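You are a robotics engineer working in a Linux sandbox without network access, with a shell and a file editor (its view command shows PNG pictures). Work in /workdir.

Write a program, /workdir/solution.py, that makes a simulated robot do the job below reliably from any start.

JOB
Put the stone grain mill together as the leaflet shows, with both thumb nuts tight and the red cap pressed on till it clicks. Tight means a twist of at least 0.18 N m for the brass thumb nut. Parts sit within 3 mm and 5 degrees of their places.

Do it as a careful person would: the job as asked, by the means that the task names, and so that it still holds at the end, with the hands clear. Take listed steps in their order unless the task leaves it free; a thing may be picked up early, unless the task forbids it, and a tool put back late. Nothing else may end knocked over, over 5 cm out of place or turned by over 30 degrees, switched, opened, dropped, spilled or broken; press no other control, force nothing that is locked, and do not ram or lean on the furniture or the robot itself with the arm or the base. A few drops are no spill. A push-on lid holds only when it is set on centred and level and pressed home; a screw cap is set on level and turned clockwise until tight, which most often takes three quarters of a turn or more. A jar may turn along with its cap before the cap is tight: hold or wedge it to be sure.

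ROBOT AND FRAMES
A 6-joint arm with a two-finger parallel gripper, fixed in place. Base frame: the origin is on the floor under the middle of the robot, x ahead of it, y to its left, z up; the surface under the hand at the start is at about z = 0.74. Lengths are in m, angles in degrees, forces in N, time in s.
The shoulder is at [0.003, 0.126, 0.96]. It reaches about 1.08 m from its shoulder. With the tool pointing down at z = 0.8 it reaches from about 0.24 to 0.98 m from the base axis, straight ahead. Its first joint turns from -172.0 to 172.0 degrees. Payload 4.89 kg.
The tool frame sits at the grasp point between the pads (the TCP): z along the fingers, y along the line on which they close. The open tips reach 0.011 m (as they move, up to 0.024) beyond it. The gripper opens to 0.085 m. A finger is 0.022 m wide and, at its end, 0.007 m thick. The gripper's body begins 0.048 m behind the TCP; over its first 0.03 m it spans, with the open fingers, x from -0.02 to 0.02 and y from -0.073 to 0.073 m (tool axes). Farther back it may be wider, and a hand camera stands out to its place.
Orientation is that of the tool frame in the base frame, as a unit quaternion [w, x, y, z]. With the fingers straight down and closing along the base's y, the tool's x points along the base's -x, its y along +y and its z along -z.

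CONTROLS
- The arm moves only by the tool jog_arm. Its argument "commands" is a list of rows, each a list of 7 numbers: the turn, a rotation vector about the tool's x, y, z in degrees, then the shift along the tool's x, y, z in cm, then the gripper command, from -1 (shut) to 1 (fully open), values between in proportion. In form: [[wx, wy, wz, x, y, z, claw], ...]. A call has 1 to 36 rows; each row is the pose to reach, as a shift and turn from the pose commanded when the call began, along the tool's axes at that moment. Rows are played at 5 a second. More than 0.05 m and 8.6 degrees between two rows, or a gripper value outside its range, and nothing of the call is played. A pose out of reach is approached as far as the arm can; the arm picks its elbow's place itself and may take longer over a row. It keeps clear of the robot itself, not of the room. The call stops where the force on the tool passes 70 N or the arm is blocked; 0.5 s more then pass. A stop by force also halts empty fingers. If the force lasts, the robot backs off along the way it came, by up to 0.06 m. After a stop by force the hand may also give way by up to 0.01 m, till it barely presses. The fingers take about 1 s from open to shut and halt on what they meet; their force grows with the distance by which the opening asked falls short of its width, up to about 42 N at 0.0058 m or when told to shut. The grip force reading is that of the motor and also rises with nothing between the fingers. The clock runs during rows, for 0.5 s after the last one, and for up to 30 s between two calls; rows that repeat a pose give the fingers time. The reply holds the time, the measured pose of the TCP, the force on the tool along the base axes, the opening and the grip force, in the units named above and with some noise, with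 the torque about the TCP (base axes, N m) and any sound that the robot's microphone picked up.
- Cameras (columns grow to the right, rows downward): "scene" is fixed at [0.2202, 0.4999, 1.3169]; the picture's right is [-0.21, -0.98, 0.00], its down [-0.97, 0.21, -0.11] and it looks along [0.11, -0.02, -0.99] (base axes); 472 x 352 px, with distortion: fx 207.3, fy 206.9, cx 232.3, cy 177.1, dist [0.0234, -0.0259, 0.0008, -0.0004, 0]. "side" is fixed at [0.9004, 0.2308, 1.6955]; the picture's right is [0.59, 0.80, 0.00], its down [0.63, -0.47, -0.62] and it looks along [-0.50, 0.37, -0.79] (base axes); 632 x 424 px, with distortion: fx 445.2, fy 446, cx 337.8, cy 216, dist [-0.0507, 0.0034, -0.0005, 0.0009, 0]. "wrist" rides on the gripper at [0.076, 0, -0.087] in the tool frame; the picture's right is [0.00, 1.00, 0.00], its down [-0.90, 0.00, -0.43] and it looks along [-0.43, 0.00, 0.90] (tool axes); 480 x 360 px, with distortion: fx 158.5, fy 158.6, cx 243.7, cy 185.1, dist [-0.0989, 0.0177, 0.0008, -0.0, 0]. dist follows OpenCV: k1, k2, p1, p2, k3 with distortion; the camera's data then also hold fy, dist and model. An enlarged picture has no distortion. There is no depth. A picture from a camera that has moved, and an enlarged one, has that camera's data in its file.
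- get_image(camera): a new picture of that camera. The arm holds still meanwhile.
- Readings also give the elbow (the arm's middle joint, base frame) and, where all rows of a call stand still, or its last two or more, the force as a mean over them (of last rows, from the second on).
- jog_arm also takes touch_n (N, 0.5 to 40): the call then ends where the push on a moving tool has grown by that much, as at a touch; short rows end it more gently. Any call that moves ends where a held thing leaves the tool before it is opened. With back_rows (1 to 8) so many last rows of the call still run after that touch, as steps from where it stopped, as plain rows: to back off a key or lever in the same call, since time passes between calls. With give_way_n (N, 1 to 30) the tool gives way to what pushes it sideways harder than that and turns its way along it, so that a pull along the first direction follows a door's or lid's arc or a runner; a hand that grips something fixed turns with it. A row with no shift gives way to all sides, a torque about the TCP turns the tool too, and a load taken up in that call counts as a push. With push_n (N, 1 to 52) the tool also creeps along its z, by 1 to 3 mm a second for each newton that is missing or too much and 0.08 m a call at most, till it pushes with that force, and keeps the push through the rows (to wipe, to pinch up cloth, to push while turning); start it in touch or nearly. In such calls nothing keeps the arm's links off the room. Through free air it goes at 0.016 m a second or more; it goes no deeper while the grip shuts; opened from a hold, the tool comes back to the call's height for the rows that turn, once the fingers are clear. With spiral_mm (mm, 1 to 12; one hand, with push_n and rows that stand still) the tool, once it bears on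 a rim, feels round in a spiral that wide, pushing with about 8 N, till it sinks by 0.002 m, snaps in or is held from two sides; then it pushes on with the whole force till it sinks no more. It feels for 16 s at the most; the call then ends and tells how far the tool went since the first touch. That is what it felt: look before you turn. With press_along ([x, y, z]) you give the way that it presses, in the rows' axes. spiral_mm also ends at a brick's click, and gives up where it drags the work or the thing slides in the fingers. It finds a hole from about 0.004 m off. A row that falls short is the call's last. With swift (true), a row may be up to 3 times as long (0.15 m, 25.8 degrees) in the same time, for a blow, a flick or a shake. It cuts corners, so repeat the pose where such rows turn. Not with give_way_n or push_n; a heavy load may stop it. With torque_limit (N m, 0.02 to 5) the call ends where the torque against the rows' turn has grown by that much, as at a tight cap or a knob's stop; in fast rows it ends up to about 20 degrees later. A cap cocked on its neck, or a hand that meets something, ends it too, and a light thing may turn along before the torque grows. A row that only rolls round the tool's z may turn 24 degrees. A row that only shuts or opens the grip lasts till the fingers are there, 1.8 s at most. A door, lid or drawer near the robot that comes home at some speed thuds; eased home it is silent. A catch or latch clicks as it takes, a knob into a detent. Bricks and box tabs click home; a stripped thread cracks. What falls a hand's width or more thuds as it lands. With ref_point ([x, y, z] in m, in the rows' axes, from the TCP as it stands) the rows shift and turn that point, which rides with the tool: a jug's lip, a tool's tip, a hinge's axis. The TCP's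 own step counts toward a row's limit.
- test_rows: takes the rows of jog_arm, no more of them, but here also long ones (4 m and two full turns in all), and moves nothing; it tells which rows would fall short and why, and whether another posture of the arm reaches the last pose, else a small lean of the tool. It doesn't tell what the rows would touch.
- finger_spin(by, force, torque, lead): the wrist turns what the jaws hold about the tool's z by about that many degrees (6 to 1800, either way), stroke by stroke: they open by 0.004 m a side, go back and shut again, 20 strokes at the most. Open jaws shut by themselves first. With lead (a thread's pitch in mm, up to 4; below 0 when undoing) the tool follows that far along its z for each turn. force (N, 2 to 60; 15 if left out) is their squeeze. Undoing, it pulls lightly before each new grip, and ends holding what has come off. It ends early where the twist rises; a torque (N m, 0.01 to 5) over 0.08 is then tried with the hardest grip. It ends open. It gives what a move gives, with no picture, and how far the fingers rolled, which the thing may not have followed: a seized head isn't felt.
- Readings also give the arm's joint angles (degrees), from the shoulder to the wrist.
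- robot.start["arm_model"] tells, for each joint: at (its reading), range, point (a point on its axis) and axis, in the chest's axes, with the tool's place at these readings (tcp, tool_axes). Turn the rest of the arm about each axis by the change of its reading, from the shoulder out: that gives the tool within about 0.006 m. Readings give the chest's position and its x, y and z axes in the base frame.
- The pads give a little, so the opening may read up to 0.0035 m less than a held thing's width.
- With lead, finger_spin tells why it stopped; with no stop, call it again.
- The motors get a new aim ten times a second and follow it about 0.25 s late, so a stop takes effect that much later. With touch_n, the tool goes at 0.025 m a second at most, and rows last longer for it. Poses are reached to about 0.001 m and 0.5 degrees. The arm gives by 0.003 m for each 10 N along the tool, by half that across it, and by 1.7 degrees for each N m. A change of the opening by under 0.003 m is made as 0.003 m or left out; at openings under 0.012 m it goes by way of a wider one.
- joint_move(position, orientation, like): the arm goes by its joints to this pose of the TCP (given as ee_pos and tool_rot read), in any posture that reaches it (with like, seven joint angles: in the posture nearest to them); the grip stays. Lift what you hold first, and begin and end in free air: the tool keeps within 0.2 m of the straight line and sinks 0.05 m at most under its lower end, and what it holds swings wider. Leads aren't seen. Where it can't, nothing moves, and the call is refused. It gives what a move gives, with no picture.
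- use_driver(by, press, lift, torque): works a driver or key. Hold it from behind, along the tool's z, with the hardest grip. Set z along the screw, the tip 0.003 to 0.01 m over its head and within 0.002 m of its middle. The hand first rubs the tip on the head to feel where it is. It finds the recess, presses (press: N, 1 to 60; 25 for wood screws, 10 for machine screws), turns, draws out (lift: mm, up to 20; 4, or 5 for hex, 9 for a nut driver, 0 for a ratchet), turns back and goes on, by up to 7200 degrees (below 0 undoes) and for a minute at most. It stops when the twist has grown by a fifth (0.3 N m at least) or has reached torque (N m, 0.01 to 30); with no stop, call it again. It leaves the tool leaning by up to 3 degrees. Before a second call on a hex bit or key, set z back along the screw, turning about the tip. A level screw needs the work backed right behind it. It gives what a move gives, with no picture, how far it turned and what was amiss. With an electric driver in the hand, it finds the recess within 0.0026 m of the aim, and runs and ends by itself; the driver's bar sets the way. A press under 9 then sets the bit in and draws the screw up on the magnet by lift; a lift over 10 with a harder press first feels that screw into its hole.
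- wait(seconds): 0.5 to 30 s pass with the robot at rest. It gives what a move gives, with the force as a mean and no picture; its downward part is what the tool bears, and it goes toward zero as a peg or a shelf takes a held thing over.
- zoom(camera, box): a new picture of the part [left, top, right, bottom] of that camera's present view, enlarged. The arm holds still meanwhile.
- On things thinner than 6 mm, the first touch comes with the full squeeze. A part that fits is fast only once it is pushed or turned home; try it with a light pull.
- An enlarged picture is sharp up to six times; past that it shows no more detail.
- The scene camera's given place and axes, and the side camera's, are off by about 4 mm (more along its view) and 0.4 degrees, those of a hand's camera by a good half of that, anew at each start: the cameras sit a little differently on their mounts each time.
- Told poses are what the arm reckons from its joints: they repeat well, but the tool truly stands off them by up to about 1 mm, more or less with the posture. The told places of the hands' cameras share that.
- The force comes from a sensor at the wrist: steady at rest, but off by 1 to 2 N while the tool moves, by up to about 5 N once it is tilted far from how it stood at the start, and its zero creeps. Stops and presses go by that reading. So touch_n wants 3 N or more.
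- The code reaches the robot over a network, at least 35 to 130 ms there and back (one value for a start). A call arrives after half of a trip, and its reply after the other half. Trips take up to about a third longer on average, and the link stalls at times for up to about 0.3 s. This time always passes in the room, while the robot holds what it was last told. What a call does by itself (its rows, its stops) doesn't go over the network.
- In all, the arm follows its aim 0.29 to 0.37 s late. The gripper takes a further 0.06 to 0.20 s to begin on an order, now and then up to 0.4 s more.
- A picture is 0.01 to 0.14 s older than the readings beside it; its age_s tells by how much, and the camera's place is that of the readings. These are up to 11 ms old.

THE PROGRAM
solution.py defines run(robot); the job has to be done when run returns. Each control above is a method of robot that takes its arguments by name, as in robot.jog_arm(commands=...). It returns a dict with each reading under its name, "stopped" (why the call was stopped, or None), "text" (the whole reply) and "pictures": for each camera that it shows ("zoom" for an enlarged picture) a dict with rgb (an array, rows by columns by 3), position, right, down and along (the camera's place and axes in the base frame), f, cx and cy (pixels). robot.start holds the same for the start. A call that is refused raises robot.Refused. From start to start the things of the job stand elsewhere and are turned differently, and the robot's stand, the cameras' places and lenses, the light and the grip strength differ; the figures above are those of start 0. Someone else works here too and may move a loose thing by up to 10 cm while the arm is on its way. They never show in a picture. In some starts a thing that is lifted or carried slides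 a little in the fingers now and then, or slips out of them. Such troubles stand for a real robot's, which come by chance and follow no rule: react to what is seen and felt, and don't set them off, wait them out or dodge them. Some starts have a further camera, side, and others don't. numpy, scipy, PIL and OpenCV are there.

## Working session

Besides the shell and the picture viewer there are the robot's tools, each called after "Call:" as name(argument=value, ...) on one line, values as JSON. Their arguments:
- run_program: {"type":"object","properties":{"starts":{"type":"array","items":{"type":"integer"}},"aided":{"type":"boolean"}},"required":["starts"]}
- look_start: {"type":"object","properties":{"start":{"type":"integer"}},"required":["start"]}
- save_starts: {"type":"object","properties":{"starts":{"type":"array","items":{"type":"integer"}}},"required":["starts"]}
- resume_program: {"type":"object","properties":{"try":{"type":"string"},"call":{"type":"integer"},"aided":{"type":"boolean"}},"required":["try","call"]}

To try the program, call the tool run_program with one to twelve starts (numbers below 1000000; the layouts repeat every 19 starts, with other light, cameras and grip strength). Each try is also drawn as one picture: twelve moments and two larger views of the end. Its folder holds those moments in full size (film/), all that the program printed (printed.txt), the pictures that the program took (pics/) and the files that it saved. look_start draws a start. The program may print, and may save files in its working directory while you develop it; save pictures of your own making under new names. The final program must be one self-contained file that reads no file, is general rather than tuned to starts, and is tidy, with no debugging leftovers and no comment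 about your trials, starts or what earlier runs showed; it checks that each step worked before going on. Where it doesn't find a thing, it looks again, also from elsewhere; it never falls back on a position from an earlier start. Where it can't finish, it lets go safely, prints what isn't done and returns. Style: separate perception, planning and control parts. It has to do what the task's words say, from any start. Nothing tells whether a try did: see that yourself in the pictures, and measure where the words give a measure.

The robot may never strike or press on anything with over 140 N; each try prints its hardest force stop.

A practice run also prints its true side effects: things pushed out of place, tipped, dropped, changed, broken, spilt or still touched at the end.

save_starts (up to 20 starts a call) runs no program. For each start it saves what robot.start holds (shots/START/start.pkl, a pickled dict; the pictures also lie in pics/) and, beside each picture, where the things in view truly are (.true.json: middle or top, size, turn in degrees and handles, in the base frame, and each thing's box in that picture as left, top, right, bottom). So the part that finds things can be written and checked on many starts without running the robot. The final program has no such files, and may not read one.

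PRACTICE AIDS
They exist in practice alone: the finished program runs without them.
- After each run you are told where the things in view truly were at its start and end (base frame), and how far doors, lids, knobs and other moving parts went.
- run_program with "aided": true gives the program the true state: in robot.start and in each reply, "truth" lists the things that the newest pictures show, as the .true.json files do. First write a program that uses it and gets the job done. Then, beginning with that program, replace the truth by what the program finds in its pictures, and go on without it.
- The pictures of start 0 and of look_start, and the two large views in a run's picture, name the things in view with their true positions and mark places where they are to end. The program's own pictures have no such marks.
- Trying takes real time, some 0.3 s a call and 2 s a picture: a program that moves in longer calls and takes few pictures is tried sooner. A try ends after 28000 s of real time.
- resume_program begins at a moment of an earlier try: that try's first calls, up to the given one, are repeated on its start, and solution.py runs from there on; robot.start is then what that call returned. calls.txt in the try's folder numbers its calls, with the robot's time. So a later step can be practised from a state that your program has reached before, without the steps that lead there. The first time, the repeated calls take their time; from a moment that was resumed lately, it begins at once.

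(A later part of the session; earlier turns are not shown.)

```bash
cd /workdir; cat src/e_scene.py src/f_kinematics.py
```

```text
# ======================================================================================
# Perception: what stands where
# ======================================================================================

class Thing:
    """Something in the room. Its pose is kept relative to what bears it: the room (None), the stand or the arm.

    A missing thing keeps the pose in which it was last known. One that has tumbled may lie anyhow.
    """

    def __init__(self, model):
        self.model, self.local, self.bearer, self.missing, self.tumbled = model, None, None, True, False

    @property
    def pose(self):
        return self.local if self.bearer is None else self.bearer.pose @ self.local

    @property
    def middle(self):
        return carry(self.pose, self.model.body.middle)

    @property
    def skin(self):
        return carry(self.pose, self.model.body.skin(6 * MM))

    def put(self, pose, bearer=None):
        self.local, self.bearer, self.missing = pose if bearer is None else inv(bearer.pose) @ pose, bearer, False

    def lose(self):
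        self.put(self.pose)
        self.missing, self.tumbled = True, self.model is not STAND


def solids_of(things):
    return [(thing.model.body, thing.pose) for thing in things]


class Find(namedtuple("Find", "model pose edges paint shown")):
    """A fitted pose, how well the pictures bear out its edges and its paints, and what share of it they show."""

    @property
    def sure(self):
        return self.edges > 0.5 and self.paint > 0.25 and self.shown > (0.1 if self.model is STAND else 0.2)

    @property
    def score(self):
        return np.nan_to_num(self.edges) + 0.3 * self.paint


def best_of(finds):
    return max(finds, key=lambda find: find.score)


def level_pivot(model, pose):
    """The frame in the middle of a model that has the room's axes."""
    return inv(pose) @ shift(*carry(pose, model.body.middle))


def examine(model, pose, views, spreads, reach=0.0, pivot=None, others=()):
    """Fit a model with the first of the spreads, or with a later, looser one that does clearly better."""
    pivot = level_pivot(model, pose) if pivot is None else pivot
    best, support = None, np.nan
    for spread in spreads:
        fitted, edges = fit(model, pose, views, spread, reach, pivot, others)
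        if best is None or edges > support + 0.025:
            best, support = fitted, edges
    shown = max(len(Sighting(view, model, best, others)) for view in views) / sum(len(edge[0]) for edge in model.edges)
    return Find(model, best, support, paint_support(model, best, views, others), shown)


def improve(find, views, spread, changes, pivot=None, others=()):
    """Fit anew after each of some changes to a find's pose, for as long as one of them does clearly better."""
    for _ in range(3):
        frame = level_pivot(find.model, find.pose) if pivot is None else pivot
        best = best_of([examine(find.model, find.pose @ frame @ change @ inv(frame), views, [spread], 3 * MM, pivot,
                                others) for change in changes])
        if best.score < find.score + 0.02 or best.shown < 0.6 * find.shown:
            break
        find = best
    return find


class Grip:
    """Keeps track of how a part sits between the pads, where it may slide and swing."""

    FREE, CLOSE = leeway(2, 0.7, 4, 1, 5, 1), leeway(0.7, 0.7, 0.3, 0.4, 0.5, 0.7)
    SLIDES = [*[shift(z=z * MM) for z in (3, 7, 12)], *[turn("y", angle) for angle in (5, -5, 12, -12, 20, -20)]]

    def __init__(self, thing, tool, width):
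        self.thing, self.seen, self.edges = thing, None, 0.0
        self.pinch = shift(z=tip_reach(width) - 5 * MM) @ turn("y", np.arcsin(-tool[2, 0]) / DEGREE)

    @property
    def sights(self):
        """The (point, radius) balls that have to be pictured."""
        if self.thing.model is SPINDLE:
            return [(carry(self.thing.pose, z * MM * UP), 30 * MM) for z in (14, 155)]
        return [(self.thing.middle, self.thing.model.body.radius + 10 * MM)]

    def update(self, views, others):
        """Correct the part's pose; whether it has slid since the last look. If it isn't seen, it has tumbled."""
        thing, pivot = self.thing, inv(self.thing.local) @ self.pinch
        tool, slid = thing.bearer.pose, False
        find = examine(thing.model, thing.pose, views, [self.FREE], 6 * MM, pivot, others)
        if not find.edges > max(0.52, self.edges - 0.06):
            find = improve(find, views, self.FREE, self.SLIDES, pivot, others)
        thing.tumbled = not find.edges > 0.4
        if thing.tumbled:
            return True
        if self.seen is not None:
            sightings = [Sighting(view, thing.model, find.pose) for view in views]
            slid = any(len(seen) and seen.apart(find.pose, tool @ self.seen) > 0.9 * MM for seen in sightings)
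        if slid:
            thing.local = inv(tool) @ find.pose @ inv(self.seen) @ thing.local
        self.seen, self.edges = inv(tool) @ find.pose, find.edges
        thing.put(fit(thing.model, thing.pose, views, self.CLOSE, 2 * MM, pivot, others)[0], thing.bearer)
        return slid


class Scene:
    """The things of the job, as last seen."""

    RESTING = leeway(4, 4, 0.8, 0.3, 0.3, 5), leeway(4, 4, 4, 4, 4, 5)
    TWISTS = [turn("z", 4), turn("z", -4)]
    TILTS = [*[turn(axis, angle) for axis in "xy" for angle in (12, -12)], shift(z=6 * MM), shift(z=-6 * MM), *TWISTS]
    # Turns by which a part may be mistaken from afar.
    LOOKALIKES = {SPINDLE: (22, 45, 67), RUNNER: range(15, 180, 15)}
    # Heights above the board, in mm, at which a fallen part is looked for: anywhere, and on the mill.
    LOW_LIFTS, HIGH_LIFTS = (0, -12, 10, 20, 32), (62, 72, 82, 101, 120, 132, 146, 166, 184)

    def __init__(self):
        self.camera = Camera()
        self.fixtures = self.board, self.table, self.leaflet = Thing(BOARD), Thing(TABLE), Thing(LEAFLET)
        self.board.local = shift(z=TABLE_HEIGHT + 11 * MM)
        self.stand, self.holder = Thing(STAND), Thing(HOLDER)
        self.parts = [Thing(model) for model in (DRAWER, BUSH, BED, SPINDLE, RING, RUNNER, CASING, HOPPER,
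                                                 SLEEVE, SLEEVE, BRIDGE, NUT, NUT, CRANK, CAP)]
        self.drawer = self.parts[0]

    @property
    def ground(self):
        return self.board.pose[2, 3]

    @property
    def loose(self):
        """The things that stand by themselves, found or not."""
        return [thing for thing in (self.stand, self.holder, *self.parts) if thing.bearer is None]

    @property
    def missing(self):
        return [thing for thing in self.loose if thing.missing]

    @property
    def mill(self):
        return [self.stand, *[part for part in self.parts if part.bearer is self.stand]]

    def fitted(self, model):
        return next(thing for thing in self.mill if thing.model is model)

    def standing(self, *without):
        """Everything with a known place that isn't in the hand."""
        return [thing for thing in (*self.fixtures, self.stand, self.holder, *self.parts)
                if thing.bearer in (None, self.stand) and not (thing.bearer or thing).missing and thing not in without]

    def hiding(self, *without):
        return solids_of(self.standing(self.board, self.table, *without))

    def find_board(self, views, base):
        """Look for the board all round the robot's base. Its y is made to point away from the robot."""
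        mosaic = Mosaic(views, base[:2] - 1.1, base[:2] + 1.1, self.ground, cell=6 * MM)
        find = best_of([examine(BOARD, pose, views, [leeway(10, 10, 3, 0, 0, 3)], 10 * MM)
                        for pose in mosaic.likely_poses(BOARD, 0, 4)])
        if find.edges > 0.45 and find.paint > 0.3:
            self._set_board(max(BOARD.turned(find.pose), key=lambda pose: pose[:3, 1] @ (pose[:3, 3] - base)))

    def _set_board(self, pose):
        self.board.put(pose)
        self.table.put(pose)

    def refit_board(self, views, z_spread):
        """Correct the board's pose, and take its colour as the measure for all others."""
        self._set_board(fit(BOARD, self.board.pose, views, leeway(8, 8, z_spread, 0, 0, 2), 10 * MM)[0])
        points = carry(self.board.pose, grid(spaced(-0.4, 0.4, 0.02), spaced(-0.15, 0.15, 0.02), [0]))
        colours = [view.sample(view.pixels(points))[view.shows(points)] for view in views]
        self.camera.board_colour = np.median(np.vstack(colours), axis=0)

    def find_leaflet(self, views):
        behind, yaw = carry(self.board.pose, np.array([0, 0.3, -7 * MM])), heading(self.board.pose)
        mosaic = Mosaic(views, behind[:2] - 0.7, behind[:2] + 0.7, behind[2], cell=5 * MM)
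        find = best_of([examine(LEAFLET, pose, views, [leeway(12, 12, 2, 0, 0, 5)], 15 * MM)
                        for pose in mosaic.likely_poses(LEAFLET, 0, 12, (yaw - 40, yaw + 40))])
        if find.edges > 0.6:
            self.leaflet.put(find.pose)

    def calibrate(self, views):
        """Find the camera's true place, the stand's front and the board's height from views all round the stand."""
        for reach in (8 * MM, 0.0):
            pose, _ = fit(STAND, self.stand.pose, views, leeway(6, 6, 6, 0.1, 0.1, 2), reach, camera=self.camera)
            find = best_of([examine(STAND, pose @ turn("z", yaw), views, [leeway(2, 2, 2, 0.1, 0.1, 1)])
                            for yaw in (0, 180)])
            self.stand.put(find.pose)
        if find.sure:
            self._set_board(shift(z=find.pose[2, 3] - self.ground) @ self.board.pose)
        self.stand.missing = not find.sure

    def search(self, views, things, near=None):
        """Look for missing things near a point, or all over the board."""
        corners = carry(self.board.pose, grid([-0.5, 0.5], [-0.22, 0.3], [0])) if near is None else [near]
        margin = 0.0 if near is None else 0.22
        patches = [(np.min(corners, axis=0) - margin, np.max(corners, axis=0) + margin, self.LOW_LIFTS)]
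        if not self.stand.missing and any(thing.tumbled for thing in things):
            patches.append((self.stand.middle - 0.12, self.stand.middle + 0.12, self.HIGH_LIFTS))
        mosaics = [(Mosaic(views, low[:2], high[:2], self.ground), lifts) for low, high, lifts in patches]
        kinds = {thing.model: thing for thing in sorted(things, key=lambda thing: thing.tumbled)}
        finds = [find for thing in kinds.values() for find in self._finds(thing, self._guesses(thing, mosaics), views)]
        for find in sorted(finds, key=lambda find: -find.score):
            wanted = [thing for thing in things if thing.missing and thing.model is find.model]
            if wanted and find.sure and self._is_possible(find):
                wanted[0].put(find.pose)

    def _guesses(self, thing, mosaics):
        """Poses in which a missing thing may be: where the mosaics suggest it, and where it was or has fallen."""
        model, poses = thing.model, []
        rests = range(len(model.rests)) if thing.tumbled or model is CRANK else [0]
        if model is SPINDLE and not self.holder.missing:
            poses += [self.holder.pose @ shift(z=4 * MM) @ turn("z", yaw) for yaw in (0, *self.LOOKALIKES[SPINDLE])]
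        if thing.tumbled:
            poses += [pose for mosaic, lifts in mosaics for lift in lifts for rest in rests
                      for pose in mosaic.likely_poses(model, rest, 2 if lift else 5, lift=lift * MM)]
        elif not poses:
            poses += [pose for rest in rests for pose in mosaics[0][0].likely_poses(model, rest, 5)]
        if thing.local is None:
            return poses
        if model is STAND:
            poses = [pose @ turn("z", 180 * (pose[:3, 0] @ thing.pose[:3, 0] < 0)) for pose in poses]
        heights = spaced(0, 0.23, 6 * MM) + self.ground - thing.pose[2, 3] if thing.tumbled else [0]
        return poses + [shift(z=height) @ thing.pose for height in heights]

    def _finds(self, thing, poses, views):
        def hiding(pose):
            borne = [(part.model.body, pose @ part.local) for part in self.parts if part.bearer is thing]
            return borne + self.hiding(self.holder)

        finds = [examine(thing.model, pose, views, self.RESTING, 4 * MM, others=hiding(pose)) for pose in poses]
        if thing.tumbled:
            likely = sorted((find for find in finds if find.shown > 0.2 and self._is_possible(find, 8 * MM)),
                            key=lambda find: -find.score)[:4]
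            finds += [improve(find, views, self.RESTING[1], self.TILTS, others=hiding(None)) for find in likely]
        return finds

    def _is_possible(self, find, slack=0.0):
        """Whether a find rests on something and is clear of what is known; the holder's holes may take a part."""
        points, borne = carry(find.pose, find.model.body.skin(5 * MM)), False
        for thing in self.standing():
            gaps = thing.model.body.distance(points, 0.02, thing.pose) + slack
            borne |= gaps.min() < 9 * MM + 2 * slack
            sunk = np.mean(gaps < (-5 * MM if thing in self.fixtures else 0)) > 0.03
            twin = norm(thing.middle - points.mean(axis=0)) < 8 * MM
            if (sunk or twin) and not (thing is self.holder and find.model in (SPINDLE, CRANK)):
                return False
        return borne

    def confirm(self, thing, views):
        """Correct the pose of a loose thing from close views; it counts as missing if they don't show it there."""
        model, others = thing.model, self.hiding(thing, self.holder)
        turns = [about(model.body.middle, turn("z", yaw)) for yaw in self.LOOKALIKES.get(model, ())]
        turns += [model.flip] if thing.tumbled and model in (BUSH, NUT, CAP) else []
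        find = examine(model, thing.pose, views, self.RESTING, 6 * MM, others=others)
        if thing.tumbled or not find.edges > 0.56:
            find = improve(find, views, self.RESTING[1], self.TILTS if thing.tumbled else self.TWISTS, others=others)
        find = best_of([find, *[examine(model, find.pose @ change, views, self.RESTING, others=others)
                                for change in turns]])
        thing.missing = not (find.edges > 0.5 and find.paint > 0.1)
        if not thing.missing:
            thing.put(find.pose)
        return not thing.missing

    def review(self, view, around):
        """Whether a view bears out the loose things near a point; any that it should show and doesn't is missing."""
        near = [thing for thing in self.loose
                if not thing.missing and norm((thing.middle - around)[:2]) < 0.22 and thing is not self.holder]
        for thing in near:
            find = examine(thing.model, thing.pose, [view], [leeway(2, 2, 1, 0.3, 0.3, 2)], 3 * MM,
                           others=self.hiding(thing, self.holder))
            thing.missing = find.shown > (0.15 if thing is self.stand else 0.4) and find.score < 0.42
        return not any(thing.missing for thing in near)

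    def confirm_stand(self, wide, close):
        """Correct the stand's pose from a wide view and close ones; it counts as missing if they don't show it."""
        stand, spread = self.stand, leeway(3, 3, 0.5, 0.05, 0.05, 2)
        level, others = shift(*stand.pose[:2, 3], self.ground) @ turn("z", heading(stand.pose)), self.hiding(stand)
        find = examine(STAND, level, [wide, *close], [spread], others=others)
        if not find.edges > 0.56:
            rough = examine(STAND, level, [wide], [leeway(6, 6, 0.5, 0.05, 0.05, 4)], 12 * MM, others=others)
            find = best_of([find, examine(STAND, rough.pose, [wide, *close], [spread], others=others)])
            find = improve(find, [wide, *close], spread, self.TWISTS, others=others)
        stand.missing = not find.edges > 0.4
        if not stand.missing:
            stand.put(find.pose)
        return not stand.missing

    def refine_guide(self, part, views):
        """Correct the pose of a fitted part within the play that it has."""
        spread = leeway(0.6, 0.6, 0.5, 0.3, 0.3, 4) if part.model is SPINDLE else leeway(0.7, 0.7, 0.5, 0.1, 0.1, 0)
        find = examine(part.model, part.pose, views, [spread], 4 * MM, SAME, self.hiding(part))
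        if find.edges > 0.4:
            part.put(find.pose, self.stand)

    def find_fitted(self, part, views, offsets):
        """The best fit for a part on the mill, which is tried as it was left and shifted by each of the offsets."""
        spread, others = leeway(1.5, 1.5, 2, 1, 1, 2), self.hiding(part)
        find = examine(part.model, part.pose, views, [spread], 3 * MM, others=others)
        return improve(find, views, spread, [shift(*offset) for offset in offsets], others=others)


# ======================================================================================
# Planning: the arm's joints and what the arm has to keep clear of
# ======================================================================================

class Kinematics:
    """The arm's joints: the base turn, three parallel joints, and the two joints of the wrist."""

    COMFORT = np.array([[-100, 118], [-50, 100], [14, 152], [45, 225], [25, 155], [-168, 168]])
    # The robot's mast stands behind the arm: base turns, and how far the upper arm may lean back at them.
    MAST = (20, 26, 70, 100, 118), (-50, -13, -12, -3, 5)

    def __init__(self, start):
        model = start["arm_model"]
        used = [0, 1, 3, 4, 5, 6]
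        points, axes = np.array(model["point"])[used], np.array(model["axis"])[used]
        self.root = points[0] + np.array(start["chest position"])
        self.upper, self.fore = norm(np.cross(np.diff(points[1:4], axis=0), axes[1]), axis=1)
        self.wrist = abs((points[5] - points[4]) @ axes[4])
        self.aside = (points[4] - points[0]) @ axes[1]
        self.tool = (np.array(model["tcp"]) - points[4]) @ axes[5]

    @staticmethod
    def _axes(base):
        zero = np.zeros_like(base)
        return np.stack([np.cos(base), np.sin(base), zero], -1), np.stack([-np.sin(base), np.cos(base), zero], -1)

    def chain(self, joints):
        """Tool poses, and points along the forearm and wrist, for rows of joint angles."""
        base, lift, elbow, pitch, swing, roll = np.transpose(joints) * DEGREE
        out, side = self._axes(base)

        def leaning(angle):
            return np.sin(angle)[:, None] * out + np.cos(angle)[:, None] * UP

        links = [self.root + self.upper * leaning(lift) + share * self.fore * leaning(lift + elbow)
                 for share in np.linspace(0, 1, 7)]
        links += [links[-1] + share * self.aside * side for share in (0.5, 1, 1.2)]
        link = leaning(lift + elbow - pitch + np.pi / 2)
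        links += [links[-2] + share * self.wrist * link for share in (0.5, 1)]
        z = np.cos(swing)[:, None] * side + np.sin(swing)[:, None] * leaning(lift + elbow - pitch + np.pi)
        x = -np.cos(roll)[:, None] * link - np.sin(roll)[:, None] * np.cross(z, link)
        poses = np.tile(SAME, (len(base), 1, 1))
        poses[:, :3] = np.stack([x, np.cross(z, x), z, links[-1] + self.tool * z], -1)
        return poses, np.stack(links, 1)

    def solve(self, poses):
        """Joint angles (elbow up) for a stack of tool poses; NaN where out of reach."""
        poses = np.asarray(poses)
        x, z = poses[:, :3, 0], poses[:, :3, 2]
        centre = poses[:, :3, 3] - self.tool * z - self.root
        with np.errstate(invalid="ignore"):
            base = np.arctan2(centre[:, 1], centre[:, 0]) - np.arcsin(self.aside / norm(centre[:, :2], axis=1))
            out, side = self._axes(base)
            swing = np.arccos(np.sum(z * side, axis=1))
            slope = np.pi / 2 - np.arctan2(np.sum(z * out, axis=1), -z[:, 2])
            link = np.sin(slope)[:, None] * out + np.cos(slope)[:, None] * UP
            centre = centre - self.wrist * link
            ahead, above = np.sum(centre * out, axis=1), centre[:, 2]
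            squares = ahead ** 2 + above ** 2 - self.upper ** 2 - self.fore ** 2
            elbow = np.arccos(squares / (2 * self.upper * self.fore))
        lift = np.arctan2(ahead, above) - np.arctan2(self.fore * np.sin(elbow), self.upper + self.fore * np.cos(elbow))
        roll = np.arctan2(-np.sum(x * np.cross(z, link), axis=1), -np.sum(x * link, axis=1))
        return np.stack([base, lift, elbow, lift + elbow + np.pi / 2 - slope, swing, roll], -1) / DEGREE

    def strain(self, joints):
        """A cost for each row of joint angles: small in the middle of their ranges, infinite outside."""
        base, lift, elbow, pitch = joints.T[:4]
        tucked = 152 - 0.7 * (lift + elbow - pitch - 30) - elbow
        slack = np.c_[np.minimum(joints - self.COMFORT[:, 0], self.COMFORT[:, 1] - joints),
                      2 * (lift - np.interp(base, *self.MAST)), 2 * tucked]
        cost = 0.5 * np.sum(np.maximum(1 - slack / 20, 0) ** 2, axis=1)
        return np.where((slack >= 0).all(axis=1), cost, np.inf)

    def sweep(self, first, last):
        """Tool poses, close enough to be rows of a move, as the joints turn evenly from one pose to another."""
        ends = self.solve([first, last])
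        count = int(np.abs(ends[1] - ends[0]).max() / 7) + 1
        while True:
            poses = self.chain(np.linspace(*ends, count + 1))[0]
            steps = np.array([step_between(*pair) for pair in zip(poses, poses[1:])])
            excess = max(norm(steps[:, :3], axis=1).max() / 0.025, norm(steps[:, 3:], axis=1).max() / (7.5 * DEGREE))
            if excess <= 1:
                return list(poses[1:])
            count = int(count * excess) + 1


AMPLE, LINK_RADIUS = 10 * MM, 65 * MM


def gaps_to(things, points, margins):
    """For each set of points and each thing: how far the points stay beyond their margins, up to AMPLE."""
    gaps = np.full((len(points), len(things)), AMPLE)
    matters = np.max(margins) + AMPLE
    spread = components(SAME, points)
    low, high = spread.min(axis=2).T - matters, spread.max(axis=2).T + matters
    for index, (body, pose) in enumerate(solids_of(things)):
        middle, half = carry(pose, body.middle), np.abs(pose[:3, :3]) @ (body.high - body.middle)
        near = ((low < middle + half) & (high > middle - half)).all(axis=1)
        if near.any():
            gaps[near, index] = np.minimum((body.distance(points[near], matters, pose) - margins).min(axis=1), AMPLE)
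    return gaps


@lru_cache(maxsize=100)
def hand_probes(opening):
    """Points on the hand, denser towards the fingertips, and the margin that each has to keep."""
    body = hand_body(opening)
    fine, coarse = body.skin(4 * MM), body.skin(11 * MM)
    points = np.vstack([fine[fine[:, 2] > 0], coarse[coarse[:, 2] <= 0]])
    return points, 0.5 * MM + 0.03 * (body.high[2] - points[:, 2] - 10 * MM).clip(0)
```

```bash
cd /workdir; head -c 29000 src/g_planner.py
```

```text
# ======================================================================================
# Planning: the leaflet's steps, and how to hold each part and get it to its place
# ======================================================================================

class Step(namedtuple("Step", "model x y z entry guide drop", defaults=(STAND, 0))):
    """One step of the leaflet, in mm in the stand's frame: the part and its place, the height at which it first
    meets the mill, the part that guides it there, and how far above its place it has to be let go."""

    @property
    def place(self):
        return shift(self.x * MM, self.y * MM, self.z * MM)

    @property
    def focus(self):
        """The middle of what has to be seen to line the part up."""
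        heights = {DRAWER: 40, BUSH: PLATE, BED: PLATE, SPINDLE: 73, CASING: PLATE, HOPPER: 119, BRIDGE: POST_TOP}
        return np.array([self.x, -70 if self.model is DRAWER else 0, heights.get(self.model, self.entry - 10)]) * MM

    @property
    def radius(self):
        return {DRAWER: 60, BUSH: 40, BED: 60, CASING: 70, HOPPER: 65, BRIDGE: 85}.get(self.model, 25) * MM

    @property
    def way_out(self):
        return np.array([0.0, -1.0, 0.0]) if self.model is DRAWER else UP

    def way_left(self, local):
        """How far a part, at a pose in the stand's frame, still has to go along its way in."""
        return (local - self.place)[:3, 3] @ self.way_out

    def takes(self, local):
        """Whether a part is in its place, or so far along its way in that it can be pushed or screwed home."""
        miss = min((step_between(self.place, pose) for pose in self.model.turned(local, 2)),
                   key=lambda step: norm(step[3:]))
        most = {DRAWER: 80, NUT: 12, CAP: 7}.get(self.model, 0) * MM
        left = np.clip(miss[:3] @ self.way_out, 0, most)
        # A part that isn't home yet may hang a little; one on the spindle is turned as the spindle is.
        play = 1 + 2 * (left > 5 * MM)
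        turned = norm(miss[3:5] if self.guide is SPINDLE else miss[3:])
        return norm(miss[:3] - left * self.way_out) < 3 * MM * play and turned < 5 * DEGREE * play


SPINDLE_TOP = 222
STEPS = (
    Step(DRAWER, 0, -25, 8, PLATE),
    Step(BUSH, 0, 0, 48, PLATE),
    Step(BED, 0, 0, 62, 74),
    Step(SPINDLE, 0, 0, 54, 82, BUSH),
    Step(RING, 0, 0, 74, SPINDLE_TOP, SPINDLE, 9.5),
    Step(RUNNER, 0, 0, 83, SPINDLE_TOP, SPINDLE),
    Step(CASING, 0, 0, 62, SPINDLE_TOP),
    Step(HOPPER, 0, 0, 114, SPINDLE_TOP, CASING),
    *[Step(SLEEVE, x, 0, 122, POST_TOP) for x in POSTS],
    Step(BRIDGE, 0, 0, 172, SPINDLE_TOP),
    *[Step(NUT, x, 0, 184, POST_TOP, STAND, 7.5) for x in POSTS],
    Step(CRANK, 0, 0, 184, SPINDLE_TOP, SPINDLE),
    Step(CAP, 0, 0, 213.5, SPINDLE_TOP, SPINDLE, 2),
)
# How far from home the flour catcher is let go, and how far out its front is level with the stand's.
DRAWER_LET_GO, DRAWER_MOUTH = 37 * MM, 88.2 * MM
DRAWER_CORNER = np.array([34, 43.2, 0]) * MM


def drawer_entry(home):
    """Poses that bring the flour catcher's front into its narrow opening: one lower corner goes in first,
    is laid on the floor and then against the wall, and the rest is swung in after it."""
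    stages = ((-2.5, -6, 2.5, 4.5, 4), (-2.5, 3, 2.5, 4.5, 4), (-2.5, 3, -0.8, 4.5, 4), (-2.5, 4.2, -0.8, 0, 4),
              (1.8, 4.2, -0.5, 0, 4), (1.8, 4.2, -0.5, 0, 0), (0, 10, 0.8, 0, 0), (0, 7, 0.8, 0, 0))
    return [home @ shift(x * MM, y * MM - DRAWER_MOUTH, z * MM) @
            about(DRAWER_CORNER, turn("z", yaw) @ turn("x", pitch)) for x, y, z, pitch, yaw in stages]


class Hold:
    """Where the pads take a part, in mm in its frame: from above and closing along y, but turned by yaw and roll.

    Their corners may reach `depth` below the centre and, for a part that lies on its side, `aside` beside it.
    """

    def __init__(self, x, y, z, width, depth, yaw=0, roll=0, aside=None, cost=0.0):
        self.at = shift(x * MM, y * MM, z * MM) @ turn("z", yaw) @ turn("x", roll)
        self.width, self.depth, self.aside = width * MM, depth * MM, aside and aside * MM
        self.cost = cost + 0.3 * bool(aside)
        self.wide = min(self.width + 13 * MM, OPEN)
        self.loose = min(self.width + 9 * MM, OPEN)

    @property
    def leans(self):
        if self.aside:
            return 35, -35, 45, -45, 55, -55, 70, -70, 85, -85
        return 0, 8, -8, 16, -16, 25, -25, 32, -38, 40, 48

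    def grips(self, lean):
        """The two tool poses, in the part's frame, that take it with a lean about the line of closing."""
        sin, cos = abs(np.sin(lean * DEGREE)), np.cos(lean * DEGREE)
        across = np.linspace(-1, 1, 45) * PAD_HALF_WIDTH
        inset = (self.depth - sin * (PAD_HALF_WIDTH - across)) / cos
        if self.aside:
            inset = np.minimum(inset, (self.aside - cos * (PAD_HALF_WIDTH + across)) / sin)
        best = np.argmax(np.minimum(inset, PAD_HALF_WIDTH - np.abs(across)) - 0.01 * np.abs(across))
        anchor = shift(np.sign(lean) * across[best], 0, inset[best] - tip_reach(self.width))
        return [self.at @ turn("z", yaw) @ turn("y", 180 + lean) @ anchor for yaw in (0, 180)]

    def centred(self, pose, tool):
        """The pose that a part takes as the fingers close on it."""
        return shift(*-carry(inv(tool) @ pose, self.at[:3, 3])[1] * tool[:3, 1]) @ pose


def small_holds(z, width, depth, aside, depth_reversed):
    """Holds across a small round part: for when it stands, lies on its side, or stands on its head."""
    return [Hold(0, 0, z + 0.5, width, depth), Hold(0, 0, z, width, depth, aside=aside),
            Hold(0, 0, z, width, depth_reversed, roll=180, aside=aside)]


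HOLDS = {
    STAND: [Hold(x, 0, 108, 17.8, 12, yaw) for x in POSTS for yaw in (0, 90)],
    DRAWER: [Hold(0, -31, 24, 67.4, 14, yaw=90)],
    BUSH: small_holds(20, 28, 5, 12, 4.5),
    BED: [Hold(0, 0, 12, 59.6, 6.5), *[Hold(0, 0, 12, 71.6, 6.5, yaw, cost=0.1) for yaw in (90, 55, 125)]],
    SPINDLE: [Hold(0, 0, 145, 9.8, 14),
              *[Hold(0, 0, z, 9.8, 14, aside=4, cost=abs(z - 110) / 100) for z in (110, 145, 75, 45)]],
    RING: [Hold(0, 0, 6.2, 24.8, 4.8), Hold(0, 0, 5.5, 24.8, 4, aside=11)],
    RUNNER: [Hold(0, 0, 26, 28.8, 6.5, yaw) for yaw in (0, 45, 90, 135)],
    CASING: [Hold(0, 44.75, 50, 10, 8), Hold(0, 44.75, 50, 10, 8, aside=30)],
    HOPPER: [Hold(0, 49, 47, 3, 6), Hold(0, 49, 47, 3, 6, aside=30)],
    SLEEVE: [Hold(0, 0, 41, 17.8, 9), Hold(0, 0, 38, 17.8, 10, aside=7.4)],
    BRIDGE: [Hold(0, 0, 7, 28, 5)],
    NUT: small_holds(9.5, 27.6, 5, 12, 4),
    CRANK: [Hold(24, 0, 24, 15.8, 5), Hold(89, 0, 50, 25.2, 14, yaw=90, aside=11),
            *[Hold(x, 0, 24, 6, 8, roll=roll, cost=x / 500) for x in (55, 35) for roll in (90, -90)]],
    CAP: small_holds(7.5, 23.8, 5, 10, 5),
}


@lru_cache(maxsize=None)
def grips_for(model):
    """(cost, hold, tool pose in the part's frame) for all the ways to take a part, the handiest first."""
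    options = []
    for hold in HOLDS[model]:
        sides = (0,) if model.period < 360 and not hold.at[:2, 3].any() else (0, 0.3 * (model is DRAWER))
        options += [(hold.cost + side + max(lean / 100, -lean / 50), hold, grip)
                    for lean in hold.leans for side, grip in zip(sides, hold.grips(lean))
                    if model.body.distance(carry(grip, hand_probes(hold.loose)[0])).min() >= 0]
    return sorted(options, key=lambda option: option[0])


# The poses in which a part may be let go, the shifts from there that lead back out into free air,
# the things that the part has to keep off on that way, and the holds that mustn't be used.
Seat = namedtuple("Seat", "poses way avoid barred", defaults=((),))
# A tool pose, its cost, and the loose parts that stand in its way.
Reach = namedtuple("Reach", "cost tool blockers")
# How a part gets to a seat: its pose as the hold sees it, and the tool poses in which it is taken and let go.
Transfer = namedtuple("Transfer", "cost hold pose take give blockers")
OUT_OF_REACH = Reach(np.inf, None, [])


def upwards(height):
    return [z * UP for z in spaced(0, height, 25 * MM)]


class Planner:
    """Chooses grips and places that the arm can reach and that keep clear of the scene."""

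    # How high the hand waits over a part that it is to take, and a part over the mouth of its seat.
    HOVER, STANDOFF = 50 * MM, 18 * MM

    def __init__(self, kinematics, scene, arm):
        self.kinematics, self.scene, self.arm = kinematics, scene, arm

    def seat(self, step):
        """The seat for a step; if its guide isn't the stand, right on the axis of the guide's top."""
        place, guide = self.scene.stand.pose @ step.place, self.scene.fitted(step.guide)
        if guide.model is not STAND:
            top = carry(guide.pose, guide.model.height * UP)
            place = shift(*top[:2], place[2, 3]) @ turn("z", heading(place))
        if guide.model is SPINDLE:
            place = place @ turn("z", (heading(guide.pose) - heading(place) + 45) % 90 - 45)
        avoid = self.scene.standing(self.scene.board, *self.scene.mill)
        if step.model is DRAWER:
            way = np.array([[0, 0, 0], [0, -25, 0], [7, -48, -6], [-3, -58, 0], [4, -58, -4], [0, -58, 50]]) * MM
            return Seat([place @ shift(0, -DRAWER_LET_GO, 0.8 * MM)], list(way @ place[:3, :3].T), avoid)
        rise = (step.entry - step.z - step.drop) * MM + self.STANDOFF
        return Seat(step.model.turned(place @ shift(z=step.drop * MM)), upwards(rise), avoid)

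    def _best(self, tools, way, checks):
        """The best of some tool poses. Each check names points on the tool, their margins and things to keep off."""
        tools = np.array([tool for tool in tools if abs(tool[2, 1]) < 0.25 and tool[2, 2] < -0.5])
        if not len(tools):
            return OUT_OF_REACH
        poses = np.array([shift(*offset) @ tools for offset in way]).swapaxes(0, 1)
        joints = self.kinematics.solve(poses.reshape(-1, 4, 4)).reshape(len(tools), len(way), 6)
        costs = self.kinematics.strain(joints.reshape(-1, 6)).reshape(len(tools), -1).max(axis=1)
        costs += 0.1 * angle_between(tools[:, :3, 0], self.arm.pose[:3, 0]).clip(0, 45) / 45
        costs += 2 * np.abs(tools[:, 2, 1])
        best = OUT_OF_REACH
        for index in np.argsort(costs + 1e-4 * np.abs(joints[:, 0, 5])):
            cost, blockers = costs[index], []
            if not cost < best.cost - 0.01:
                break
            links = self.kinematics.chain(joints[index])[1], LINK_RADIUS, self.scene.standing()
            for points, margins, things in [*checks, links]:
                if cost < best.cost - 0.01:
                    points = points if points.ndim == 3 else carry(poses[index], points)
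                    gaps = gaps_to(things, points, margins).min(axis=0)
                    blockers += [thing for thing, gap in zip(things, gaps) if gap < 0 and thing not in blockers]
                    cost += 0.3 * np.sum((1 - gaps / AMPLE).clip(0, 1.2) ** 2) + 2 * np.sum(gaps < 0)
                if any(thing.bearer or thing not in self.scene.parts for thing in blockers):
                    cost = np.inf
            if cost < best.cost - 0.01:
                best = Reach(cost, tools[index], blockers)
        return best

    def taking(self, thing, hold, grip):
        others = self.scene.standing(thing)
        return self._best([pose @ grip for pose in thing.model.turned(thing.pose)], upwards(self.HOVER),
                          [(*hand_probes(hold.width), others), (*hand_probes(hold.wide), others)])

    def giving(self, thing, hold, grip, seat):
        others = self.scene.standing(thing)
        part = carry(inv(grip), thing.model.body.skin(6 * MM)), 2 * MM, [t for t in seat.avoid if t is not thing]
        return self._best([pose @ grip for pose in seat.poses], seat.way,
                          [(*hand_probes(hold.width), others), (*hand_probes(hold.loose), others), part])

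    def delivery(self, held, hold, seat):
        """The tool pose that brings a held part, as it now sits, into a seat; None if there is none."""
        reach = self.giving(held, hold, inv(held.local), seat)
        return None if reach.blockers else reach.tool

    def transfer(self, thing, seat):
        """The best way to take a thing so that it can be put in the seat; None if there is none."""
        best, least = None, np.inf
        for penalty, hold, grip in grips_for(thing.model):
            if penalty < least and hold not in seat.barred:
                take = self.taking(thing, hold, grip)
                give = self.giving(thing, hold, grip, seat) if penalty + take.cost < least else OUT_OF_REACH
                if penalty + take.cost + give.cost < least:
                    least = penalty + take.cost + give.cost
                    best = Transfer(least, hold, take.tool @ inv(grip), take.tool, give.tool,
                                    take.blockers + give.blockers)
        return best

    def pushing(self, step):
        """The tool pose in which the shut fingertips rest against the knob of the flour catcher when it is home."""
        knob = self.scene.stand.pose @ step.place @ shift(0, -62 * MM, 18.5 * MM)
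        tools = [knob @ grip for grip in Hold(0, -11, 0, 0, 5, yaw=90).grips(0)]
        start = -(step.way_left(self.scene.drawer.local) + 6 * MM) * knob[:3, 1]
        others = self.scene.standing(self.scene.drawer)
        return self._best(tools, [0 * UP, start, start + self.HOVER * UP], [(*hand_probes(0), others)]).tool

    def over(self, pose, hold, part=None, room=25 * MM):
        """The upright tool pose in which the fingers take a hold on a round part; None if out of reach."""
        tools = [shift(*pose[:3, 3]) @ turn("z", yaw) @ hold.grips(0)[0] for yaw in range(0, 360, 10)]
        return self._best(tools, upwards(room), [(*hand_probes(hold.wide), self.scene.standing(part))]).tool

    def stand_suits(self, pose):
        """Whether, with the stand in that pose, the flour catcher can be slid in and both nuts can be turned."""
        stand, here = self.scene.stand, self.scene.stand.pose
        stand.put(pose)
        nuts = [self.over(pose @ step.place, HOLDS[NUT][0], room=50 * MM) for step in STEPS if step.model is NUT]
        suits = all(tool is not None for tool in nuts) and any(
            self.giving(self.scene.drawer, hold, grip, self.seat(STEPS[0])).tool is not None
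            for _, hold, grip in grips_for(DRAWER)[:6])
        stand.put(here)
        return suits

    def stand_goal(self):
        """The nearest pose that suits the stand well and that it can be slid to; None if there is none."""
        farthest = np.array([42 * MM, 42 * MM, 0, 0, 0, 21 * DEGREE])
        moves = [move for move in grid(*[np.linspace(-1, 1, 7)] * 3) if norm(move[:2]) < 1.01]
        for x, y, yaw in sorted(moves, key=norm):
            short, goal = (self.scene.stand.pose @ nudge(share * farthest * [x, y, 0, 0, 0, yaw]) for share in (0.7, 1))
            if self.stand_suits(short) and self.stand_suits(goal) and self.stand_seat(goal):
                return goal
        return None

    def stand_seat(self, goal):
        """The seat for sliding the stand to a goal, if possible by the post that has farther to go, as the stand
        may turn between the fingers; None if it can't be slid there."""
        stand = self.scene.stand
        holds = sorted(HOLDS[STAND], key=lambda hold: norm(((goal - stand.pose) @ hold.at)[:3, 3]))
        for barred in (holds[:2], holds[2:]):
            seat = Seat([goal], [0 * UP], self.scene.standing(self.scene.board, stand), barred)
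            transfer = self.transfer(stand, seat)
            if transfer and not transfer.blockers:
                return seat
        return None

    def _in_the_way(self, thing):
        """What a waiting part has to keep off."""
        things = self.scene.standing(self.scene.board, thing)
        if self.scene.drawer.bearer is not self.scene.stand and thing.model is not DRAWER:
            things.append(Thing(CORRIDOR))
            things[-1].put(self.scene.stand.pose)
        return things

    def free_spots(self, thing):
        """Places on the board where a part may wait: roomy, near it and easy to reach."""
        radius, avoid = thing.model.body.radius, self._in_the_way(thing)
        inside = BOARD.body.high[:2] - 0.6 * radius - 10 * MM
        spots = carry(self.scene.board.pose, grid(*[spaced(-half, half, 0.02) for half in inside], [0]))
        room = np.min([body.distance(spots + 10 * MM * UP, 0.2, pose)
                       for body, pose in solids_of(other for other in avoid if other is not self.scene.table)], axis=0)
        merit = np.minimum(room - radius, 0.05) - 0.03 * norm(spots - thing.middle, axis=1)
        merit -= 0.15 * np.abs(norm((spots - self.kinematics.root)[:, :2], axis=1) - 0.58)
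        for _ in range(8):
            spot = spots[np.argmax(merit)]
            merit[norm(spots - spot, axis=1) < 0.05] = -np.inf
            yield spot

    def parkings(self, thing):
        """Seats in which a part may wait: upright ones first, then those in which it lies on its side."""
        model, holder, avoid = thing.model, self.scene.holder, self._in_the_way(thing)
        yaws = [turn("z", yaw) for yaw in range(0, 360, 15)]
        top_heavy = model in (SPINDLE, CRANK)
        if top_heavy and not holder.missing:
            hole = holder.pose @ shift(56.2 * MM * (model is CRANK), 0, 4 * MM)
            yield Seat([hole @ yaw for yaw in yaws], upwards(16 * MM + self.STANDOFF),
                       [other for other in avoid if other is not holder])
        upright = [] if top_heavy else [SAME]
        on_side = [pose for rest in model.rests if abs(rest[2, 2]) < 0.1 for pose in model.turned(rest, 90)]
        for rests in (upright, on_side):
            rests = [shift(*-carry(rest, model.body.middle) * [1, 1, 0]) @ rest for rest in rests]
            for spot in self.free_spots(thing) if rests else ():
                yield Seat([shift(*spot) @ yaw @ rest for yaw in yaws for rest in rests], upwards(25 * MM), avoid)

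    def detour(self, thing, goal=None, depth=2):
        """A part and a waiting place for it: the first move that gets a thing out of the way or, if a goal is given,
        to where it can be taken on to that goal. None if there is none."""
        parkings, blockers = list(self.parkings(thing)), []
        for parking in parkings:
            there = self.transfer(thing, parking)
            blockers += there.blockers if there else []
            if not there or there.blockers:
                continue
            if not goal:
                return thing, parking
            lies = parking.poses[0][2, 2] < 0.5
            goals = [goal, parkings[0]] if lies else [goal]
            singles = [parking._replace(poses=[pose]) for pose in parking.poses]
            for seat in singles if lies or thing.model.period else [parking]:
                there = self.transfer(thing, seat)
                if there and not there.blockers and self._leads_on(thing, seat.poses[0], goals):
                    return thing, seat
        return self.detour(blockers[0], None, depth - 1) if blockers and depth else None

    def _leads_on(self, thing, pose, goals):
        here, thing.local = thing.local, pose
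        onward = [self.transfer(thing, goal) for goal in goals]
        thing.local = here
        return any(transfer and transfer.cost < 3 for transfer in onward)

    def way_clear(self, held):
        """The two shifts that get a held part off what it is in or over: out of the stand's opening, and up."""
        scene, skin, stand = self.scene, held.skin, self.scene.stand.pose
        x, y, z = components(inv(stand), skin) / MM
        inside = y[(np.abs(x) < 36) & (y < 19) & (z < 46)].max(initial=-np.inf) + 74
        if held.model is DRAWER and inside > 0:
            return -inside * MM * stand[:3, 1], self.HOVER * UP
        points = np.vstack([thing.skin for thing in scene.mill])
        below = ((points > skin.min(axis=0)) & (points < skin.max(axis=0)))[:, :2].all(axis=1)
        top = points[below, 2].max(initial=scene.ground)
        return 0 * UP, max(top + self.STANDOFF - skin[:, 2].min(), self.HOVER) * UP


# ======================================================================================
# Planning: routes through free air, and places to look from
# ======================================================================================

class Router:
    """Finds ways and viewpoints for the hand with what it holds."""

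    FLIGHT = 90 * MM

    def __init__(self, kinematics, scene, arm):
        self.kinematics, self.scene, self.arm = kinematics, scene, arm

    @property
    def load(self):
        return [part for part in self.scene.parts if part.bearer is self.arm]

    def probes(self):
        """Points on the hand and its load, in the tool frame, and the margin that each has to keep."""
        points, margins = hand_probes(round(self.arm.width / MM) * MM)
        for part in self.load:
            skin = carry(part.local, part.model.body.skin(8 * MM))
            points, margins = np.vstack([points, skin]), np.r_[margins, np.full(len(skin), MM)]
        return points, margins

    def headroom(self, tool):
        """How high above the board the hand and its load are in a pose."""
        return carry(tool, self.probes()[0])[:, 2].min() - self.scene.ground

    def _gaps(self, poses):
        things, (points, margins) = self.scene.standing(), self.probes()
        links = self.kinematics.chain(self.kinematics.solve(poses))[1]
        return np.minimum(gaps_to(things, carry(poses, points), margins), gaps_to(things, links, LINK_RADIUS))

    def reachable(self, poses):
        return np.isfinite(self.kinematics.strain(self.kinematics.solve(poses)))

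    def within_reach(self, offset):
        """As much of a shift from the tool's pose as the arm can make."""
        shares = np.linspace(1, 0, 11)
        reached = self.reachable([shift(*share * offset) @ self.arm.pose for share in shares])
        return offset * (shares[np.argmax(reached)] if reached.any() else 0.3)

    def _is_clear(self, rows, needed):
        return self.reachable(rows)[1:].all() and (self._gaps(np.array(rows)) > needed).all()

    def _way_up(self, pose, level, needed):
        """Rows from a pose up to a level: straight up if that is clear and in reach, else slanted; or None."""
        rise, inwards = level - self.headroom(pose), unit((self.kinematics.root - pose[:3, 3]) * [1, 1, 0])
        if rise <= 0:
            return [pose]
        for aside in [0 * UP, *[carry(turn("z", yaw), 0.06 * inwards) for yaw in range(0, 360, 45)]]:
            tops = np.array([shift(*rise * UP + aside + pull * inwards) @ pose
                             for pull in sorted(spaced(-0.3, 0.3, 0.015), key=abs)])
            for top in tops[self.reachable(tops)][:1]:
                rows = [pose, *self.kinematics.sweep(pose, top)]
                if self._is_clear(rows, needed):
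                    return rows
        return None

    def route(self, goal):
        """Rows that lead the tool clear of everything to above the goal, and rows that lead down to it; or None."""
        start = self.arm.pose
        ends = np.array([start, goal])
        if np.isnan(self.kinematics.solve(ends)).any():
            return None
        near = norm((start - goal)[:2, 3]) < 0.12 and angle_between(start[:3, 0], goal[:3, 0]) < 30
        levels = [-1, max(map(self.headroom, ends))] * bool(near) + list(self.FLIGHT + 0.04 * np.arange(8))
        for clearance in (AMPLE, 4 * MM):
            needed = np.minimum(self._gaps(ends).min(axis=0), clearance) - 2 * MM
            for level in levels:
                up = self._way_up(start, level, needed)
                down = up and self._way_up(goal, level, needed)
                across = down and self.kinematics.sweep(up[-1], down[-1])
                if across and self._is_clear([up[-1], *across], needed):
                    return up[1:] + up[1:][-1:] + across, down[-2::-1]
        return None

    def over_spot(self, held, spots):
        """A tool pose in which a part hangs over one of some spots, however it sits in the fingers; or None."""
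        tools = (shift(*spot + (held.model.body.radius + 30 * MM) * UP) @ turn("z", yaw) @ shift(*-held.middle) @
                 self.arm.pose for spot in spots for yaw in (0, 45, -45, 90, -90, 180))
        return next((tool for tool in tools if self.reachable([tool])[0] and self._is_clear([tool], 5 * MM)), None)

    def viewpoint(self, target, height, way, down):
        """A tool pose from whose camera the target lies along about that way, with `down` down in the picture."""
        outwards = unit((target - self.kinematics.root) * [1, 1, 0])
        for pull in (0, 0.15, 0.3, 0.5, 0.75, 1.1):
            z = unit(way + pull * outwards)
            y = unit(np.cross(down, z))
            for roll in (0, 20, -20, 45, -45, 90, -90):
                pose = np.eye(4)
                pose[:3, :3] = np.c_[np.cross(y, z), y, z]
                pose = pose @ turn("z", roll) @ turn("y", 9)
                pose[:3, 3] = target + z * height / z[2] - pose[:3, :3] @ CAMERA_IN_HAND
                if self.reachable([pose])[0] and self._is_clear([pose], 5 * MM):
                    return pose
        return None

    def outlooks(self, tool, thing, focus, radius):
        """Up to two poses near a tool pose, turned like it and apart from each other, that show a thing's focus."""
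        offsets = np.array([[reach * np.cos(angle), reach * np.sin(angle), rise] for rise in (0.005, 0.04, 0.09, 0.17)
                            for reach, count in ((0, 1), (0.025, 8), (0.055, 8), (0.095, 8), (0.15, 8))
                            for angle in np.linspace(0, 2 * np.pi, count, endpoint=False)])
        poses = np.array([shift(*offset) @ tool for offset in offsets])
        usable = self.reachable(poses)
        if usable.any():
            usable[usable] = self._gaps(poses[usable]).min(axis=1) > 3 * MM
        points = carry(thing.pose, np.vstack([edge[0] for edge in thing.model.edges]))
        points = points[norm(points - focus, axis=1) < radius][::2]
        merit = np.full(len(poses), -np.inf)
        for index in np.flatnonzero(usable):
            eye, along = (poses[index] @ LENS)[:3, [3, 2]].T
            bodies = [(hand_body(self.arm.width), poses[index]), *self.scene.hiding(self.scene.holder),
                      *[(part.model.body, poses[index] @ part.local) for part in self.load]]
            hidden = np.any([body.hides(carry(inv(at), points), carry(inv(at), eye)) for body, at in bodies], axis=0)
            aside = angle_between(focus - eye, along)
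            merit[index] = 1 - hidden.mean() - 1.5 * norm(offsets[index]) - max(aside - 36, 0) / 20
        best = np.argmax(merit)
        sight = unit(focus - carry(poses[best], CAMERA_IN_HAND))
        second = merit + 6 * np.minimum(norm(np.cross(offsets - offsets[best], sight), axis=1), 0.045)
        return [poses[index] for index in dict.fromkeys((np.argmax(second), best)) if usable[index]]
```

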